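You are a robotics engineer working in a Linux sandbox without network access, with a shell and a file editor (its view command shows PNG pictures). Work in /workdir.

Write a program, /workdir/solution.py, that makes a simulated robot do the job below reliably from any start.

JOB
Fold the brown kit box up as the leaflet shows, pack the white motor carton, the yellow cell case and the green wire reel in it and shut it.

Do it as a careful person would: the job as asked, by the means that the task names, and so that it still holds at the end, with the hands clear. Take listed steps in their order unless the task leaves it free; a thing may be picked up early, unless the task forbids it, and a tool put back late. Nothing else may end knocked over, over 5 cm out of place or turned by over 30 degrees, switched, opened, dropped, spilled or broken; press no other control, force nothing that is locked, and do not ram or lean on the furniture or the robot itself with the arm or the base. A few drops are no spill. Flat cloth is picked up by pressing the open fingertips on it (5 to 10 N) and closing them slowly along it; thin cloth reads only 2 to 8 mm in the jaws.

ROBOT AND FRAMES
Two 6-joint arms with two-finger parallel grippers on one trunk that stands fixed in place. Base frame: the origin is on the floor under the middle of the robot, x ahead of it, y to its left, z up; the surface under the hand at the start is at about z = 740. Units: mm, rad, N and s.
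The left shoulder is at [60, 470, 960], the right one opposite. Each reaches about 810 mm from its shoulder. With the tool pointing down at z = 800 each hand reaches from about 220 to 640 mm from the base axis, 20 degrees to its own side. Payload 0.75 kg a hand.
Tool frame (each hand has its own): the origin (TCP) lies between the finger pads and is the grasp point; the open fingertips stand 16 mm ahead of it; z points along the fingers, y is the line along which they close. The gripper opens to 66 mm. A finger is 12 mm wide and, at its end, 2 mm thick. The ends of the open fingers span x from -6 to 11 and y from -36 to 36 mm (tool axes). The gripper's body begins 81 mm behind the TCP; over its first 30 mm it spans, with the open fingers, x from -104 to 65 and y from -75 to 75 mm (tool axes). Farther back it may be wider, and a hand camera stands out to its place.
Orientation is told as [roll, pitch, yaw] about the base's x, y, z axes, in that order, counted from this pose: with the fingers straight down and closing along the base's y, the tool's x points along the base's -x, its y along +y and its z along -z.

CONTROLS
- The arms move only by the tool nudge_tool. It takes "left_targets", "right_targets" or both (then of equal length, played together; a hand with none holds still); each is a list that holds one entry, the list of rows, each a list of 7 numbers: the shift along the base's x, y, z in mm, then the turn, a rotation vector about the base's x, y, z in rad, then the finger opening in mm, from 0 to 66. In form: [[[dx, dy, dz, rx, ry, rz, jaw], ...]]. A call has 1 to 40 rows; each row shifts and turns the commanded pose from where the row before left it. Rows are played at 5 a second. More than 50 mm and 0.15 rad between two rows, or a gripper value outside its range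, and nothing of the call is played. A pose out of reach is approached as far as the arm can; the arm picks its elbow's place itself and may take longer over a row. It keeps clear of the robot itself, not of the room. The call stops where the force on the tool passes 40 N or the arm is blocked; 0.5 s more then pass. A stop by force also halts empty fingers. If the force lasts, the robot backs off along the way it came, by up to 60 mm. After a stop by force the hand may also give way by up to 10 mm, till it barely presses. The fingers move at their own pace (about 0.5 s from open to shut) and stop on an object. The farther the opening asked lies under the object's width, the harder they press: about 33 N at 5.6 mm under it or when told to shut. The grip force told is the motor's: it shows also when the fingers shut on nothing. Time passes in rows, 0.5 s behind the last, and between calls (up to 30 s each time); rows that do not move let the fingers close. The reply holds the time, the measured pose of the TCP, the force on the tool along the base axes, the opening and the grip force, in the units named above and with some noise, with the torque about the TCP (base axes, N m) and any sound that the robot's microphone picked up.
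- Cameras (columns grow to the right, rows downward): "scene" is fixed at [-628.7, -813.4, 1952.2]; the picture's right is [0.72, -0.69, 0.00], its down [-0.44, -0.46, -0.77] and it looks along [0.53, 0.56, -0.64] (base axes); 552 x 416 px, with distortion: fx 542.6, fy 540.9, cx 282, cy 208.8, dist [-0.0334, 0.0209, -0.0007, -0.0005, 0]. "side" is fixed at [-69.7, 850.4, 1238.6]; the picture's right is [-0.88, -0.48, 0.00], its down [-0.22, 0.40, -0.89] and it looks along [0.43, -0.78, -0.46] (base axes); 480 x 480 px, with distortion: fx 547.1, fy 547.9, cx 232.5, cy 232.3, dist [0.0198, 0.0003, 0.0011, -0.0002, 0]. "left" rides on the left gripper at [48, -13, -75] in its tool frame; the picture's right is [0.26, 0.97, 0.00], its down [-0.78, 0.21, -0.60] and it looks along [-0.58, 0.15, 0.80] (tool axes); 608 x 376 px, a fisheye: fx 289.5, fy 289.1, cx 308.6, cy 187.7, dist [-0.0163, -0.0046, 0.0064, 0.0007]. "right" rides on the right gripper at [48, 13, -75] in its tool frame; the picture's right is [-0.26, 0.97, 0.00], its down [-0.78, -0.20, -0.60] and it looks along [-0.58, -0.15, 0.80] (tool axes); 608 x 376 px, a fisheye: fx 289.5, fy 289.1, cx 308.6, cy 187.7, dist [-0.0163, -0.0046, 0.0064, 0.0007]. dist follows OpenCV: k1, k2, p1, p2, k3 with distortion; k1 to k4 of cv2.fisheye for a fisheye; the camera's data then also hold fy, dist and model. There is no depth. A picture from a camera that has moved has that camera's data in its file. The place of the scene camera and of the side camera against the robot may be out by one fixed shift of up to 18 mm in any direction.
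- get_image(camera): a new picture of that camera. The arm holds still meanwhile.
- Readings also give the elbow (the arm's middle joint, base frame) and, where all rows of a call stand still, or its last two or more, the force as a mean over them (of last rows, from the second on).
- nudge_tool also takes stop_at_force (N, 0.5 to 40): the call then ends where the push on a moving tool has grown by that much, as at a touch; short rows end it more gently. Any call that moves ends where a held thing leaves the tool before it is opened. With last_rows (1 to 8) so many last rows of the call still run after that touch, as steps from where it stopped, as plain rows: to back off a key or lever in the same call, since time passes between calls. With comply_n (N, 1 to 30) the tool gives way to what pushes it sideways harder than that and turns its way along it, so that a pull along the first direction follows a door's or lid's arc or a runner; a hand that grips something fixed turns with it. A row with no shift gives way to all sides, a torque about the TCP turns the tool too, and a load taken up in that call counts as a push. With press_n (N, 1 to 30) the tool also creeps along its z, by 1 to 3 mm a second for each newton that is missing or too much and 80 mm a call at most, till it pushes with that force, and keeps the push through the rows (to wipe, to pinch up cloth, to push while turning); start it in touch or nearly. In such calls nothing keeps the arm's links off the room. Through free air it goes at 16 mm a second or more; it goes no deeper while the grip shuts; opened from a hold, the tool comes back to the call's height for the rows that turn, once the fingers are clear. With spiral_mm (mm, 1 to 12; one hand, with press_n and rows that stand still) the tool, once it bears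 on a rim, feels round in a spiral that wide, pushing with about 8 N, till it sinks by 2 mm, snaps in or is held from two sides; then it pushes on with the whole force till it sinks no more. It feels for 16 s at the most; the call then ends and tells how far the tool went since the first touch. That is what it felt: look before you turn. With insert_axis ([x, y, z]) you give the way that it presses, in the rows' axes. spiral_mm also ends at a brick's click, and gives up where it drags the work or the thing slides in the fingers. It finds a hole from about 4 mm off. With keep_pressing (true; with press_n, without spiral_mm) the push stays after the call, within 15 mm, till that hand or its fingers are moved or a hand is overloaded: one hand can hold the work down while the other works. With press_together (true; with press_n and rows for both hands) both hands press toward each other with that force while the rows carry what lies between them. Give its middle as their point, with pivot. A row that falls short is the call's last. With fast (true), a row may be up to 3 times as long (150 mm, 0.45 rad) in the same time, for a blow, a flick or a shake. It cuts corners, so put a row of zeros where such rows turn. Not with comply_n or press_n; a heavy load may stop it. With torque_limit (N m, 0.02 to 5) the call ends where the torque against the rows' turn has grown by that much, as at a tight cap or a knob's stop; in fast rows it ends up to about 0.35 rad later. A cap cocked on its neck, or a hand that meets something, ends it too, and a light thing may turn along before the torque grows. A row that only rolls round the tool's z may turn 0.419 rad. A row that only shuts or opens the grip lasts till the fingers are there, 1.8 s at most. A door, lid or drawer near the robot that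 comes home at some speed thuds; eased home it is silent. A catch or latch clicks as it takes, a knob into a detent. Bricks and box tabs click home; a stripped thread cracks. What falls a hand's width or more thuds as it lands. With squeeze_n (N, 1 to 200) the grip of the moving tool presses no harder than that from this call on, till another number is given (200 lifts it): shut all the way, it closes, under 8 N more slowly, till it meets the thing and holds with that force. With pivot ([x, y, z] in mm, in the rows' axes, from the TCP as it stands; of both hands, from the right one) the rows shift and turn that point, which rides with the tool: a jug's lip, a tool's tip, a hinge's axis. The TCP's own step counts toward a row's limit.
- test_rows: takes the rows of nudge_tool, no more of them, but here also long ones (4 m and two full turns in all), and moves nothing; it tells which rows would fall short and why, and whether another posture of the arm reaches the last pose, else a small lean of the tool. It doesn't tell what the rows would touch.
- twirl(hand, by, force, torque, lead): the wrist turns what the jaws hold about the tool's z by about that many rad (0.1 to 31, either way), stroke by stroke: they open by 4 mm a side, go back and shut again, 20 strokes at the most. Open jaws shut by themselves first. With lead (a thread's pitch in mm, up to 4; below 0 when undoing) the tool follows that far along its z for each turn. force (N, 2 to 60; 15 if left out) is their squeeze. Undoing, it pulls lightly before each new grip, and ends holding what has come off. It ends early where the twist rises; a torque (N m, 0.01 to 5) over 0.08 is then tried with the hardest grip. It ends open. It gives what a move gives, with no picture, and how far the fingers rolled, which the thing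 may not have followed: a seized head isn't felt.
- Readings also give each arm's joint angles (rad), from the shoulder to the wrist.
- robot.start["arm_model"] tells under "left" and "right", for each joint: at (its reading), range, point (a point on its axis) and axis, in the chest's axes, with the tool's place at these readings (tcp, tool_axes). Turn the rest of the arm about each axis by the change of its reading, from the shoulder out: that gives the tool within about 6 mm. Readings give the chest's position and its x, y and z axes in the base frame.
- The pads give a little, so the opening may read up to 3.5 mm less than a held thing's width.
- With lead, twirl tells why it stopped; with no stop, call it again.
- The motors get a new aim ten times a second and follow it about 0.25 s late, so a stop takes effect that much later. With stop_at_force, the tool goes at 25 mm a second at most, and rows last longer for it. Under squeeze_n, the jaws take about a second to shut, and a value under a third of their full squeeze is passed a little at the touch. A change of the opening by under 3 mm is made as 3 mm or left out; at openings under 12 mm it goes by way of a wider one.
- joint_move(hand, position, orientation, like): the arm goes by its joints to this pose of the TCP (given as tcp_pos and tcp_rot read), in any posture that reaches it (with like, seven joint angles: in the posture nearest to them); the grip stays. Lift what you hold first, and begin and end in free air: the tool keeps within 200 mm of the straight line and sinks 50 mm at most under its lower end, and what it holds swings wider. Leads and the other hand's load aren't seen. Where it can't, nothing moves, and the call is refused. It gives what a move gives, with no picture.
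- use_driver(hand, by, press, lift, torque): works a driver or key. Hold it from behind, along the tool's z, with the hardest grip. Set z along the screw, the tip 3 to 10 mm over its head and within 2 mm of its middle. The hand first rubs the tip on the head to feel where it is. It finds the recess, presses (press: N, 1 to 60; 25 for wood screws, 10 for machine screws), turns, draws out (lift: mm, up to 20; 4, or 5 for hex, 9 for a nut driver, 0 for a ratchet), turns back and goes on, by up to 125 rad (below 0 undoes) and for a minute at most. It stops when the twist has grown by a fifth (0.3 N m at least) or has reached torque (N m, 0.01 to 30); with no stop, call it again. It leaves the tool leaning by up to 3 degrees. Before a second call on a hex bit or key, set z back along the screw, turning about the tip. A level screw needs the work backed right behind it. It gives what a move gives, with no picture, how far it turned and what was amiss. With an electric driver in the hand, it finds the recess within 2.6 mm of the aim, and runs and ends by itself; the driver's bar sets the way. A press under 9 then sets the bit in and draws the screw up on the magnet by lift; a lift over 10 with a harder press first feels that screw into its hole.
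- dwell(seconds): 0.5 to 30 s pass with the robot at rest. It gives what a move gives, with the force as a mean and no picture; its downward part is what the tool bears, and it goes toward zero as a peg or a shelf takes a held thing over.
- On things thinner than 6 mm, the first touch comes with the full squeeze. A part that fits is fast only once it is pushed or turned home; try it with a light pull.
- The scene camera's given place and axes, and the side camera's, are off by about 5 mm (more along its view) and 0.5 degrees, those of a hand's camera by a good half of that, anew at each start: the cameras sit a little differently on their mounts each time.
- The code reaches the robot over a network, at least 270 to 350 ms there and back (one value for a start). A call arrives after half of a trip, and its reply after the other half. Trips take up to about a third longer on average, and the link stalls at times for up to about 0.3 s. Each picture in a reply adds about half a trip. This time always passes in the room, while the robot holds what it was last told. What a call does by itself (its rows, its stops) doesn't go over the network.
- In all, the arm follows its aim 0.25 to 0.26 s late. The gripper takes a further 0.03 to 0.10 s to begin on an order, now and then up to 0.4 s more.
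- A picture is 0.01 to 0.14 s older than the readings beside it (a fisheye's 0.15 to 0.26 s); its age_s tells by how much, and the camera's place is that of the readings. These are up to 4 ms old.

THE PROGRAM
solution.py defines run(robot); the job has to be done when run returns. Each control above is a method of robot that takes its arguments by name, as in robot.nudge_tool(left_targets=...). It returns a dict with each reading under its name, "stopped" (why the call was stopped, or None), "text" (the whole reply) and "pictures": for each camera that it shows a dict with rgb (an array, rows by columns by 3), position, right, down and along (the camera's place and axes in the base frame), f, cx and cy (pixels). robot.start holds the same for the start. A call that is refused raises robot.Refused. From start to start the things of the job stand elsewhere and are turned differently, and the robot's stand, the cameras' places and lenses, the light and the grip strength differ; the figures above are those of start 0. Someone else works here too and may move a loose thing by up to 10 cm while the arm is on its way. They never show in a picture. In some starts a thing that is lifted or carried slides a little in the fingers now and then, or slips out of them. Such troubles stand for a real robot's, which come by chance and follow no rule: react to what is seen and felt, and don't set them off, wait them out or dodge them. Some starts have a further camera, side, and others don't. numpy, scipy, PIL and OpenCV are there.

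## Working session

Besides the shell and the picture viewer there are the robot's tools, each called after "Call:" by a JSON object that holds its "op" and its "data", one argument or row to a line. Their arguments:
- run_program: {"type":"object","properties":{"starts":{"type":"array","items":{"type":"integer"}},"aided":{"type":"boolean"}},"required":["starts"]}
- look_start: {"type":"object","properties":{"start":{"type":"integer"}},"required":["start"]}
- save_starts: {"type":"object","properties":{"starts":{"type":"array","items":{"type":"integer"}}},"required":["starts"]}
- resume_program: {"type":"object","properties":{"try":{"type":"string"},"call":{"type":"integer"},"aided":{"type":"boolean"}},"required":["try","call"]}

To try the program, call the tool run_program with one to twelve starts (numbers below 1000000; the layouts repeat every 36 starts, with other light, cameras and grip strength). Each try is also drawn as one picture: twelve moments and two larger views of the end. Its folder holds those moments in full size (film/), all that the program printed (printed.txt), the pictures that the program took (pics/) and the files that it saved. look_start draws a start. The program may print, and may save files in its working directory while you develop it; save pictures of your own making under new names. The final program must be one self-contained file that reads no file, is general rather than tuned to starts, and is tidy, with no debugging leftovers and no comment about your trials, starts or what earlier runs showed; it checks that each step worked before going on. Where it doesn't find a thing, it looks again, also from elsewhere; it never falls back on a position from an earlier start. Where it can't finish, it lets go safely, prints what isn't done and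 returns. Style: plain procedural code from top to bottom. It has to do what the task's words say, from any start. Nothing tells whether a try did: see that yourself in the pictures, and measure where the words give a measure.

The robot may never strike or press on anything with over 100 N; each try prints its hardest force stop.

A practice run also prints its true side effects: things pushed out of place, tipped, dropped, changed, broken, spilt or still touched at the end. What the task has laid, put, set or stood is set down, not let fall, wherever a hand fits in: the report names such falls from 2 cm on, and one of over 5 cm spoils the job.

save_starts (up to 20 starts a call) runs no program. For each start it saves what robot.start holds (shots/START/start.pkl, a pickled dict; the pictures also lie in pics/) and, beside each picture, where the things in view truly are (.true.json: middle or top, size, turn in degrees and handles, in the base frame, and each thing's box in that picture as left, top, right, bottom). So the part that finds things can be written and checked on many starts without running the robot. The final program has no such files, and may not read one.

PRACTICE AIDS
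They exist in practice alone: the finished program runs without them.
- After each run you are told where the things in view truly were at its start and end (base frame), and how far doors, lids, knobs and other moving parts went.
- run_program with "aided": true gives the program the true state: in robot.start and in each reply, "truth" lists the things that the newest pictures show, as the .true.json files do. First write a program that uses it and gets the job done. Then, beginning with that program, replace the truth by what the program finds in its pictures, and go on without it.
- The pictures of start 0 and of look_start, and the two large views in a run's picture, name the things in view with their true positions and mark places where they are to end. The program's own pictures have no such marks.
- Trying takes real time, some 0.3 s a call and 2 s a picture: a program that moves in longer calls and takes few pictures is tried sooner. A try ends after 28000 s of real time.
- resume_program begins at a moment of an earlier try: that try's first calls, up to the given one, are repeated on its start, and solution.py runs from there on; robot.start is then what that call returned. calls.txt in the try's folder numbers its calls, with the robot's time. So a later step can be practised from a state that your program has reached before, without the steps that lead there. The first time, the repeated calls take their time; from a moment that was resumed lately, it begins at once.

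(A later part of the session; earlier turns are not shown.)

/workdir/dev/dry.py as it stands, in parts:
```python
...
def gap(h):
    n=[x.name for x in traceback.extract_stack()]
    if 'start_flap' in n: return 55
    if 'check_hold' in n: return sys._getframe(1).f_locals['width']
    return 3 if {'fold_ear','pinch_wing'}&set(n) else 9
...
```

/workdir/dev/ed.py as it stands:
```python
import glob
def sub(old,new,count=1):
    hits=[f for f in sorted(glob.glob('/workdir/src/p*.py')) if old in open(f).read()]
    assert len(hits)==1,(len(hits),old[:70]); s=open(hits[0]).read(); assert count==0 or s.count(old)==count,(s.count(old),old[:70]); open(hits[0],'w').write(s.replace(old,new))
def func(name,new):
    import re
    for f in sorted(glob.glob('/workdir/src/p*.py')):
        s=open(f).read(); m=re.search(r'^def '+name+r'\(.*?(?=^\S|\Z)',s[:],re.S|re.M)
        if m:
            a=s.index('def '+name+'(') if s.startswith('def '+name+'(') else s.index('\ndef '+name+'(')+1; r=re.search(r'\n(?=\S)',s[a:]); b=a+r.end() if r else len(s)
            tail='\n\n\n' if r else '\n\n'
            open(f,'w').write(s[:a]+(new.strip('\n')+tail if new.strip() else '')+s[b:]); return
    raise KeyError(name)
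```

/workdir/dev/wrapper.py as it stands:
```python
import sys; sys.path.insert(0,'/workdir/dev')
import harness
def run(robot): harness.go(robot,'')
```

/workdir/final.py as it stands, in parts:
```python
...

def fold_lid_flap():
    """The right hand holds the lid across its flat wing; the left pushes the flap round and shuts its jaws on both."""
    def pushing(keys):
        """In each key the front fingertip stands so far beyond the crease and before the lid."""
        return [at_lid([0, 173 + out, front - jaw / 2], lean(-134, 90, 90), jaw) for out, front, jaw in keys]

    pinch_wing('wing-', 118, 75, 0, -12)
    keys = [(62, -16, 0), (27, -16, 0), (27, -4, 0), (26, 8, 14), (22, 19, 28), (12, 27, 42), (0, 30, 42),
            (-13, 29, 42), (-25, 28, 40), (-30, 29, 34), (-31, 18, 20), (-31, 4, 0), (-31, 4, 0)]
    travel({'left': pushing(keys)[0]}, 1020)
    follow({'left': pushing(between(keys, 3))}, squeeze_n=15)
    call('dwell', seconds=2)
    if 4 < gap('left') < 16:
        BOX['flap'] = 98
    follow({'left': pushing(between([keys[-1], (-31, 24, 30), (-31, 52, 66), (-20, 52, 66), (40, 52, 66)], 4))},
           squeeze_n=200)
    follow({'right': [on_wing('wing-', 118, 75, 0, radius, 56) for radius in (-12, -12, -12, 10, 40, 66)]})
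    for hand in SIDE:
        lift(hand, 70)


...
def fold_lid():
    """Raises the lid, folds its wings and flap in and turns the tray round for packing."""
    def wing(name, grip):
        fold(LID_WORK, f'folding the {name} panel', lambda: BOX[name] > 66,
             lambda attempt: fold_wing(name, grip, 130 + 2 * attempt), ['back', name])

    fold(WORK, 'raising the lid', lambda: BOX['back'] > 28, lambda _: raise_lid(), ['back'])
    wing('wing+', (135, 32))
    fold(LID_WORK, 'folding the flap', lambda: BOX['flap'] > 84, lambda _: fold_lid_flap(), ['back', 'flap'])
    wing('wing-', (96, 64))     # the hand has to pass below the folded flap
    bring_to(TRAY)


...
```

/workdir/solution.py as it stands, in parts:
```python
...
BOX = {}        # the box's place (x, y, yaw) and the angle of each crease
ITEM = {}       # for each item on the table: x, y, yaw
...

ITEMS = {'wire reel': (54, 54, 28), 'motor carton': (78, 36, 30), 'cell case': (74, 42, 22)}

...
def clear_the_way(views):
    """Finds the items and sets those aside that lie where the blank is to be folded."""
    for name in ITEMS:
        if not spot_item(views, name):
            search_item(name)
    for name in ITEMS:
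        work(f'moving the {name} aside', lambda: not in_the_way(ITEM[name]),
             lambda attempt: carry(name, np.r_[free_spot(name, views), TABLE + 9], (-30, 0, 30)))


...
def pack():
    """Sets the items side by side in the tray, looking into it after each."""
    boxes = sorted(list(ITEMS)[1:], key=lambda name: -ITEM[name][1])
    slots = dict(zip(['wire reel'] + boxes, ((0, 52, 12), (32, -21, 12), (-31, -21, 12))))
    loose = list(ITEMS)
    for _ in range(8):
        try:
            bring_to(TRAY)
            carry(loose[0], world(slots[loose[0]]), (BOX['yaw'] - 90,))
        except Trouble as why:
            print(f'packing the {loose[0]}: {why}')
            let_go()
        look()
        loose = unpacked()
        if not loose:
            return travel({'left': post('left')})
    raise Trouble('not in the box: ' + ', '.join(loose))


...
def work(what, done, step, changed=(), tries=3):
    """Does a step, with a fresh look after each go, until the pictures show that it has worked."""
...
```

```bash
cd /workdir; cat src/p3_see.py
```

```text
# ---------------------------------------------------------------- the box as a model of hinged panels

def cut_blank():
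    """For each panel: parent, hinge point, hinge axis, outline, and its edges (o free, h hinge, c cut, - unused)."""
    panels = {
        'base': (None, None, None, [(86.5, -91.5), (86.5, 91.5), (-86.5, 91.5), (-86.5, -91.5)], '----'),
        'front': ('base', (0, -91.5), (-1, 0), [(87.5, -91.5), (-87.5, -91.5), (-87.5, -140.5), (87.5, -140.5)],
                  'hc-c'),
        'top': ('front', (0, -140.5), (-1, 0), [(83, -140.5), (-83, -140.5), (-83, -147.4), (83, -147.4)], '----'),
        'inner': ('top', (0, -147.4), (-1, 0),
                  [(83, -147.4), (-83, -147.4), (-80, -193), (-64, -193), (-63, -196), (-31, -196), (-30, -193),
                   (30, -193), (31, -196), (63, -196), (64, -193), (80, -193)], '-oo-o-o-o-oo'),
        'back': ('base', (0, 91.5), (1, 0), [(-87.5, 91.5), (87.5, 91.5), (87.5, 140.6), (-87.5, 140.6)], 'hc-c'),
        'lid': ('back', (0, 140.6), (1, 0), [(-82, 140.2), (82, 140.2), (82, 313.5), (-82, 313.5)], 'h---'),
        'flap': ('lid', (0, 313.5), (1, 0), [(-76, 313.5), (76, 313.5), (66, 353.7), (-66, 353.7)], 'hooo')}
    for s, end in ((1, '+'), (-1, '-')):
        for name, parent, point, axis, outline, edges in (
                ('side', 'base', (86.5, 0), (0, -1), [(86.5, 88), (86.5, -88), (135.5, -88), (135.5, 88)], 'h-o-'),
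                ('front ear', 'side' + end, (0, -88), (-1, 0),
                 [(133.5, -87.3), (89.5, -87.3), (89.5, -147.5), (122.5, -147.5), (133.5, -127)], 'hcooo'),
                ('back ear', 'side' + end, (0, 88), (1, 0),
                 [(89.5, 88), (134, 88), (134, 126), (122.5, 144.5), (89.5, 144.5)], 'hoooc'),
                ('wing', 'lid', (82, 0), (0, -1),
                 [(82, 304), (82, 147), (95, 151), (110.5, 167.5), (122.5, 190), (122.5, 293)], 'h-oooo')):
            outline = [(s * x, y) for x, y in outline]
            if s < 0:
                outline, edges = outline[1::-1] + outline[:1:-1], edges[0] + edges[:0:-1]
            panels[name + end] = (parent, (s * point[0], point[1]), (axis[0], s * axis[1]), outline, edges)
    return panels


def edge_marks():
    """Points along the blank's edges: their panel, flat place, outward normal and kind of edge."""
    lines = [('top', (80, -147), (-80, -147), 'h'), ('front', (80, -140), (-80, -140), 'h'),
             ('base', (30, -84.6), (64, -84.6), 'c'), ('base', (-64, -84.6), (-30, -84.6), 'c')]
    for name, (_, _, _, outline, edges) in PANELS.items():
        lines += [(name, a, b, kind) for a, b, kind in zip(outline, outline[1:] + outline[:1], edges) if kind != '-']
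    marks = []
    for name, a, b, kind in lines:
        along = np.subtract(b, a)
        count = max(1, int(np.linalg.norm(along) / 8))
        marks += [(list(PANELS).index(name), np.r_[a + along * (i + 0.5) / count, 0],
                   unit([along[1], -along[0], 0]), kind) for i in range(count)]
    return [np.array(column) for column in zip(*marks)]


def panel_map():
    """The flat blank at 1 mm a cell, about cell (400, 400): each cell holds its panel's number, or 255."""
    cells = np.full((800, 800), 255, np.uint8)
    for number, panel in enumerate(PANELS.values()):
        cv2.fillPoly(cells, [np.int32(np.round(panel[3])) + 400], number)
    return cells


PANELS = cut_blank()
MARK_PANEL, MARK_AT, MARK_OUT, MARK_KIND = edge_marks()
PANEL_MAP = panel_map()


def placed(box):
    """For each panel the rotation and the shift that take its flat middle plane to the base frame."""
    tilted = turn('x', box.get('roll', 0)) @ turn('y', box.get('pitch', 0))
    frames = {'base': (tilted @ turn('z', box['yaw']), np.array([box['x'], box['y'], TABLE + 1.5 + box.get('z', 0)]))}
    for name, (parent, point, axis, _, _) in list(PANELS.items())[1:]:
        axes, origin = frames[parent]
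        fold, point = rotation(np.r_[axis, 0] * np.radians(box.get(name, 0))), np.r_[point, 0]
        frames[name] = axes @ fold, origin + axes @ (point - fold @ point)
    return [np.array(column) for column in zip(*frames.values())]


def world(point):
    return turn('z', BOX['yaw']) @ np.asarray(point, float) + [BOX['x'], BOX['y'], TABLE]


def turned(axes):
    return turn('z', BOX['yaw']) @ axes


def local(point, box=BOX):
    return (point - np.array([box['x'], box['y'], TABLE])) @ turn('z', box['yaw'])


# ---------------------------------------------------------------- pictures

def nominal_mount(hand):
    """The camera's place and axes in the tool frame; in the mirrored world its axes are mirrored too."""
    real = SIDE[hand] * LINK['mirror']
    flip = np.diag([1, LINK['mirror'], 1])
    return flip @ [48.2, -12.85 * real, -75.1], flip @ turn('z', 90 - 14.85 * real) @ turn('x', -36.62)


def camera_pose(hand, q, calibration):
    """Where the camera truly is: the calibration holds six joint offsets and the mount's shift and turn."""
    tcp, tool = forward(hand, q + calibration[:6])
    place, axes = nominal_mount(hand)
    return tcp + tool @ (place + calibration[6:9]), tool @ rotation(calibration[9:]) @ axes


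def project(view, points):
    ray = (points - view['eye']) @ view['axes']
    radius = np.hypot(ray[..., 0], ray[..., 1]) + 1e-9
    angle = np.minimum(np.arctan2(radius, ray[..., 2]), 1.5)
    scale = angle * np.polyval(np.r_[view['dist'][::-1], 1], angle ** 2) / radius
    return ray[..., :2] * scale[..., None] * view['focal'] + view['centre']


def sample(image, pixels):
    """The image at these pixels; zero outside it."""
    grid = np.float32(pixels).reshape(len(pixels), -1, 2)
    return cv2.remap(image, grid, None, cv2.INTER_LINEAR).reshape(pixels.shape[:-1] + image.shape[2:])


def table_points(xs, ys, z=TABLE):
    return np.stack(np.meshgrid(xs, ys, [z], indexing='ij'), -1)[:, :, 0]


def make_view(hand, picture):
    """A picture with its camera's true pose."""
    flip = np.diag([1, LINK['mirror'], 1])
    place, axes = nominal_mount(hand)
    tool = flip @ np.array([picture['right'], picture['down'], picture['along']]).T @ axes.T
    q = inverse(hand, flip @ picture['position'] - tool @ place, tool, ARM[hand]['q'])
    eye, axes = camera_pose(hand, q, ARM[hand]['calibration'])
    return {'hand': hand, 'q': q, 'eye': eye, 'axes': axes, 'rgb': picture['rgb'], 'dist': np.array(picture['dist']),
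            'focal': (picture['f'], picture['fy']), 'centre': (picture['cx'], picture['cy'])}


def filtered(view):
    """A copy of the view with its colours against the table's, masks for what is in the clear, and edge filters."""
    def derivative(image, blur, dx, dy):
        return cv2.Sobel(cv2.GaussianBlur(image, (0, 0), blur), -1, dx, dy, ksize=3) / (8 if dx + dy == 1 else 4)

    arm, logs = ARM[view['hand']], np.log(np.float32(view['rgb']) + 4)
    red, green, blue = cv2.split(cv2.GaussianBlur(logs, (0, 0), 0.9))
    colours = np.dstack([(red + green + blue) / 3, red - blue, red + blue - 2 * green])
    if 'table' not in arm:
        seen = sample(colours, project(view, table_points(np.arange(300, 560, 8), np.arange(-460, 500, 8))))
        arm['table'] = np.median(seen[seen[..., 0] > np.percentile(seen[..., 0], 98) - 0.7], 0)
    light, warmth, hue = cv2.split(np.float32(colours - arm['table']))

    arm['brightest'] = np.maximum(arm['brightest'], light + warmth)     # what has always been dark is the gripper
    clear = cv2.erode(np.float32(arm['brightest'] > -0.9), np.ones((9, 9)), borderValue=0)
    brown = np.float32((np.abs(warmth) < 0.22) & (light > -1.1))
    brown = cv2.erode(cv2.morphologyEx(brown, cv2.MORPH_CLOSE, np.ones((7, 7))), np.ones((9, 9))) * clear

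    grey = logs.mean(2)
    slopes = np.dstack([derivative(image, blur, *order) for image, blur in ((grey, 0.8), (hue, 1.3))
                        for order in ((1, 0), (0, 1))])
    return {**view, 'light': light, 'warmth': warmth, 'hue': hue, 'clear': clear, 'brown': brown, 'slopes': slopes,
            'steepest': cv2.dilate(np.hypot(*cv2.split(slopes)[:2]), np.ones((7, 7))),
            'bends': np.dstack([derivative(grey, 1.2, *order) for order in ((2, 0), (1, 1), (0, 2))])}


# ---------------------------------------------------------------- finding the box in pictures

def visible_marks(view, box):
    """The edge marks that no panel hides: their numbers, their places on their panels, and whether they lie flat."""
    axes, origins = placed(box)
    own = axes[MARK_PANEL]
    points = np.einsum('nij,nj->ni', own, MARK_AT) + origins[MARK_PANEL]
    to_eye = np.einsum('nji,nj->ni', own, view['eye'] - points)
    flat = (np.einsum('nj,j->n', own[:, :, 2], axes[0, :, 2]) > 0.995) & (points[:, 2] < origins[0, 2] + 25)
    fold = np.array([box.get(name, 0) for name in PANELS])[MARK_PANEL]
    face = np.sign(to_eye[:, 2])
    outline = (MARK_KIND == 'o') | (MARK_KIND == 'c') & ~flat
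    spots = MARK_AT.copy()
    spots[:, 2] = face * np.where(outline & ((to_eye * MARK_OUT).sum(1) > 0), -1.0, 1.5)
    inside = (MARK_KIND == 'h') & (face > 0)
    spots -= MARK_OUT * (inside * 1.5 * np.tan(np.radians(np.clip(fold, 0, 110)) / 2))[:, None]
    spots += MARK_OUT * ((MARK_KIND == 'c') & flat & (MARK_PANEL > 0))[:, None]
    points = np.einsum('nij,nj->ni', own, spots) + origins[MARK_PANEL]
    eyes = np.einsum('pji,pj->pi', axes, view['eye'] - origins)[:, None]
    ends = np.einsum('pji,pnj->pni', axes, points - origins[:, None])
    share = eyes[..., 2:] / (eyes[..., 2:] - ends[..., 2:] + 1e-9)
    cells = np.clip(eyes + share * (ends - eyes) + 400.5, 0, 799).astype(int)
    numbers = np.arange(len(PANELS))[:, None]
    hidden = (PANEL_MAP[cells[..., 1], cells[..., 0]] == numbers) & (numbers != MARK_PANEL)
    hidden &= (share[..., 0] > 0) & (share[..., 0] < 1)
    keep = np.flatnonzero(~hidden.any(0))
    return keep, spots[keep], flat[keep], np.abs(unit(to_eye)[keep, 2])


def mark_pixels(view, frames, keep, spots):
    axes, origins = frames
    return project(view, np.einsum('nij,nj->ni', axes[MARK_PANEL[keep]], spots) + origins[MARK_PANEL[keep]])


def edge_search(view, box, reach):
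    """How much the picture looks like each mark's edge, at steps of up to reach pixels across that edge."""
    keep, spots, flat, facing = visible_marks(view, box)
    upright = 'z' not in box
    frames, out, kind = placed(box), MARK_OUT[keep], MARK_KIND[keep][:, None]
    pixels = mark_pixels(view, frames, keep, spots)
    along = mark_pixels(view, frames, keep, spots + np.cross([0, 0, 1], out)) - pixels
    across = unit(along[:, ::-1] * [1, -1])
    across *= np.where(((mark_pixels(view, frames, keep, spots + out) - pixels) * across).sum(1) < 0, -1, 1)[:, None]
    steps = np.arange(-reach, reach + 0.1, 0.5 if reach < 10 else 1.0)
    line = pixels[:, None] + steps[:, None] * across[:, None]
    patch = line[:, :, None] + np.linspace(-4, 4, 5)[:, None] * along[:, None, None]
    slopes, bends = sample(view['slopes'], patch).mean(2), sample(view['bends'], patch).mean(2)
    nx, ny = across[:, :1], across[:, 1:]
    step = (slopes[..., 0] * nx + slopes[..., 1] * ny) / 0.04
    steepest = sample(view['steepest'], patch).mean(2) / 0.04 + 1e-6
    hue = -(slopes[..., 2] * nx + slopes[..., 3] * ny) / 0.011
    groove = (bends[..., 0] * nx * nx + 2 * bends[..., 1] * nx * ny + bends[..., 2] * ny * ny) / 0.01
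    lying = np.where(kind == 'o', 0.5 * np.minimum(np.abs(step), 1.6) + 0.7 * np.clip(hue, -1, 1)
                     + 0.2 * np.clip(step, -1, 1), np.clip(groove / np.where(kind == 'h', 1, 2.5), -1, 1.3))
    lying *= np.where(kind == 'o', np.clip(2.5 / steepest, 0, 1) ** 2, 1)
    raised = np.minimum(0.6 * np.log2(1 + np.abs(step)), 1.4) * np.clip(np.abs(step) / steepest / 0.7, 0, 1) ** 2
    raised = np.maximum(raised, np.clip(groove / 2, 0, 1.4) * np.clip(3 / steepest, 0, 1) ** 2)
    match = np.where(flat[:, None] | (kind == 'h'), np.maximum(lying, 0.7 * raised * upright), raised)
    valid = sample(view['clear' if upright else 'brown'], line) > 0.9
    use = (valid.mean(1) > 0.5) & (np.linalg.norm(along, axis=1) > 0.25)
    return {'keep': keep[use], 'spots': spots[use], 'pixels': pixels[use], 'across': across[use], 'steps': steps,
            'match': (match * valid)[use], 'flat': flat[use], 'facing': facing[use]}


def fit_box(views, box, spread, reaches=(12, 6, 3)):
    """Draws the model's edges onto the pictures'. spread tells which of the box's numbers may change, and how far.

    Returns the box, the information matrix of those numbers, and how many marks found their edge of how many in view.
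    """
    names, prior = list(spread), np.array(list(spread.values()), float) ** -2
    first = np.array([box.get(name, 0.0) for name in names])
    values = first.copy()

    def with_values(numbers):
        return {**box, **dict(zip(names, numbers))}

    for reach in reaches:
        searches = [edge_search(view, with_values(values), reach) for view in views]
        match, steps = np.concatenate([s['match'] for s in searches]), searches[0]['steps']

        def shifts(numbers):
            frames = placed(with_values(numbers))
            moved = [mark_pixels(view, frames, s['keep'], s['spots']) - s['pixels'] for view, s in zip(views, searches)]
            return np.concatenate([(by * s['across']).sum(1) for by, s in zip(moved, searches)])

        slope = np.array([shifts(values + 0.1 * e) / 0.1 for e in np.eye(len(names))]).T
        liking = np.exp(4 * np.minimum(match, 1.1) + 1.5 * match) * (match > 0.15)
        move = np.zeros(len(names))
        for width in np.repeat([0.55 * reach, 0.4 * reach, 0.3 * reach], 3):
            miss = steps - (slope @ move)[:, None]
            weights = liking * np.exp(-0.5 * (miss / width) ** 2)
            total = weights.sum(1) + 1e-9
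            sure = total / (total + 12 * width / (steps[1] - steps[0]))
            mean = (weights * miss).sum(1) / total
            variance = (weights * miss ** 2).sum(1) / total - mean ** 2
            trust = sure / (0.15 * variance + 0.25 + (0.25 * width) ** 2)
            information = slope.T @ (trust[:, None] * slope)
            move += np.linalg.solve(information + np.diag(prior),
                                    slope.T @ (trust * mean) - prior * (values + move - first))
        values = values + move
    return with_values(values), information, sure.sum(), len(sure)


def blank_guesses(views):
    """Likely places of the flat blank, which is a shade darker and less yellow than the table; the best first."""
    xs, ys = np.arange(-160, 1000, 5), np.arange(-700, 760, 5)
    grid = table_points(xs, ys)
    card, weight = 0, 0.05
    for view in views:
        pixels = project(view, grid)
        known = sample(view['brown'], pixels)
        shade = sample(cv2.GaussianBlur(view['hue'] / 0.08 - view['light'] / 0.2, (0, 0), 1), pixels) * known
        shade -= cv2.GaussianBlur(shade, (0, 0), 7) / (cv2.GaussianBlur(known, (0, 0), 7) + 1e-3)
        share = known * (400 / np.linalg.norm(grid - view['eye'], axis=-1)) ** 4
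        card, weight = card + share * np.clip(shade, -0.3, 0.3), weight + share
    blank = np.float32(PANEL_MAP < 255)
    for x, y, _ in MARK_AT[MARK_KIND != 'o']:
        cv2.circle(blank, (int(x) + 400, int(y) + 400), 5, 1.7, -1)
    blank = cv2.GaussianBlur(blank, (0, 0), 6) - cv2.GaussianBlur(blank, (0, 0), 35)
    around = table_points(np.arange(-400, 401, 5), np.arange(-400, 401, 5), 0)
    peaks = []
    for yaw in range(0, 360, 3):
        shape = sample(blank, (around @ turn('z', yaw))[..., :2] + 400)
        _, score, _, (column, row) = cv2.minMaxLoc(cv2.matchTemplate(np.float32(card / weight), shape, cv2.TM_CCORR))
        peaks.append((score, xs[row] + 400.0, ys[column] + 400.0, float(yaw)))
    guesses = []
    for _, x, y, yaw in sorted(peaks, reverse=True):
        if all(abs(wrapped(yaw - other['yaw'])) > 12 for other in guesses):
            guesses.append({'x': x, 'y': y, 'yaw': yaw})
    return guesses[:5]


def blank_in_view(view, box):
    """The flat blank's full pose as one camera sees it, which takes in that camera's own error."""
    spread = {'x': 30, 'y': 30, 'z': 12, 'roll': 3, 'pitch': 3, 'yaw': 5}
    starts = [box] + [{**box, key: box[key] + shift} for key in 'xy' for shift in (14, -14)]
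    return max((fit_box([view], start, spread, (22, 12, 6, 3)) for start in starts), key=lambda fit: fit[2])
```

```bash
cd /workdir/dev; mkdir -p src_ctx22; cp ../src/* src_ctx22/; cat > /tmp/e.py <<'E'
from ed import *
sub("ITEMS = {'wire reel': (54, 54, 28), 'motor carton': (78, 36, 30), 'cell case': (74, 42, 22)}",
    "ITEMS = {'motor carton': (78, 36, 30), 'cell case': (74, 42, 22), 'wire reel': (54, 54, 28)}")
sub("""    boxes = sorted(list(ITEMS)[1:], key=lambda name: -ITEM[name][1])
    slots = dict(zip(['wire reel'] + boxes, ((0, 52, 12), (32, -21, 12), (-31, -21, 12))))
""","""    left_to_right = sorted(('motor carton', 'cell case'), key=lambda name: -ITEM[name][1])
    slots = dict(zip(left_to_right + ['wire reel'], ((32, -21, 12), (-31, -21, 12), (0, 52, 12))))
""")
sub("""    for name in ITEMS:
        work(f'moving""","""    for name in reversed(ITEMS):
        work(f'moving""")
sub("def fold_lid_flap():","def fold_lid_flap(grip):")
sub("""(-13, 29, 42), (-25, 28, 40), (-30, 29, 34), (-31, 18, 20), (-31, 4, 0), (-31, 4, 0)]""",
    """(-13, 29, 42), (-25, 28, 40), (-30, 29, 34), (-31, 18, 20), *[(-31, grip - 1, grip)] * 2]""")
sub("""    if 4 < gap('left') < 16:
        BOX['flap'] = 98
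""","""    BOX['flap'] = 94
""")
sub("lambda _: fold_lid_flap(), ['back', 'flap'])","\n         lambda attempt: fold_lid_flap(max(13 - 4 * attempt, 1)), ['back', 'flap'])")
sub("lambda: BOX['flap'] > 84, \n","lambda: BOX['flap'] > 84,\n")
E
PYTHONPATH=. python /tmp/e.py; python dry.py 2>&1 | tail -30; cd ..; cp dev/wrapper.py solution.py
```

```text
press_tabs 1047 ['aim hands 20 eye f-']
work 1461 ['aim hands 19 eye f-']
fold_lid_flap 1204 ['box 3 left rail flap']
Traceback (most recent call last):
  File "/workdir/dev/dry.py", line 39, in <module>
    F.LINK['seen']=dict(F.BOX); F.look(); (F.BOX.update(F.WORK,**{k:90 for k in F.BOX if k.startswith(("side","front","top","inner","back ear"))}) if os.environ.get("L") else F.fold_tray()); F.fold_lid(); os.environ.get("L") and sys.exit(); F.pack(); F.shut(); print('ok',m.n,'calls',round(m.t))
                                                                                                                                                                                                                                                           ~~~~~~^^
  File "/workdir/final.py", line 1537, in shut
    work('shutting the lid', is_shut, step, ['back'], 9)
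    ~~~~^^^^^^^^^^^^^^^^^^^^^^^^^^^^^^^^^^^^^^^^^^^^^^^^
  File "/workdir/final.py", line 1463, in work
    raise Trouble(f'{what} did not work')
final.Trouble: shutting the lid did not work
```

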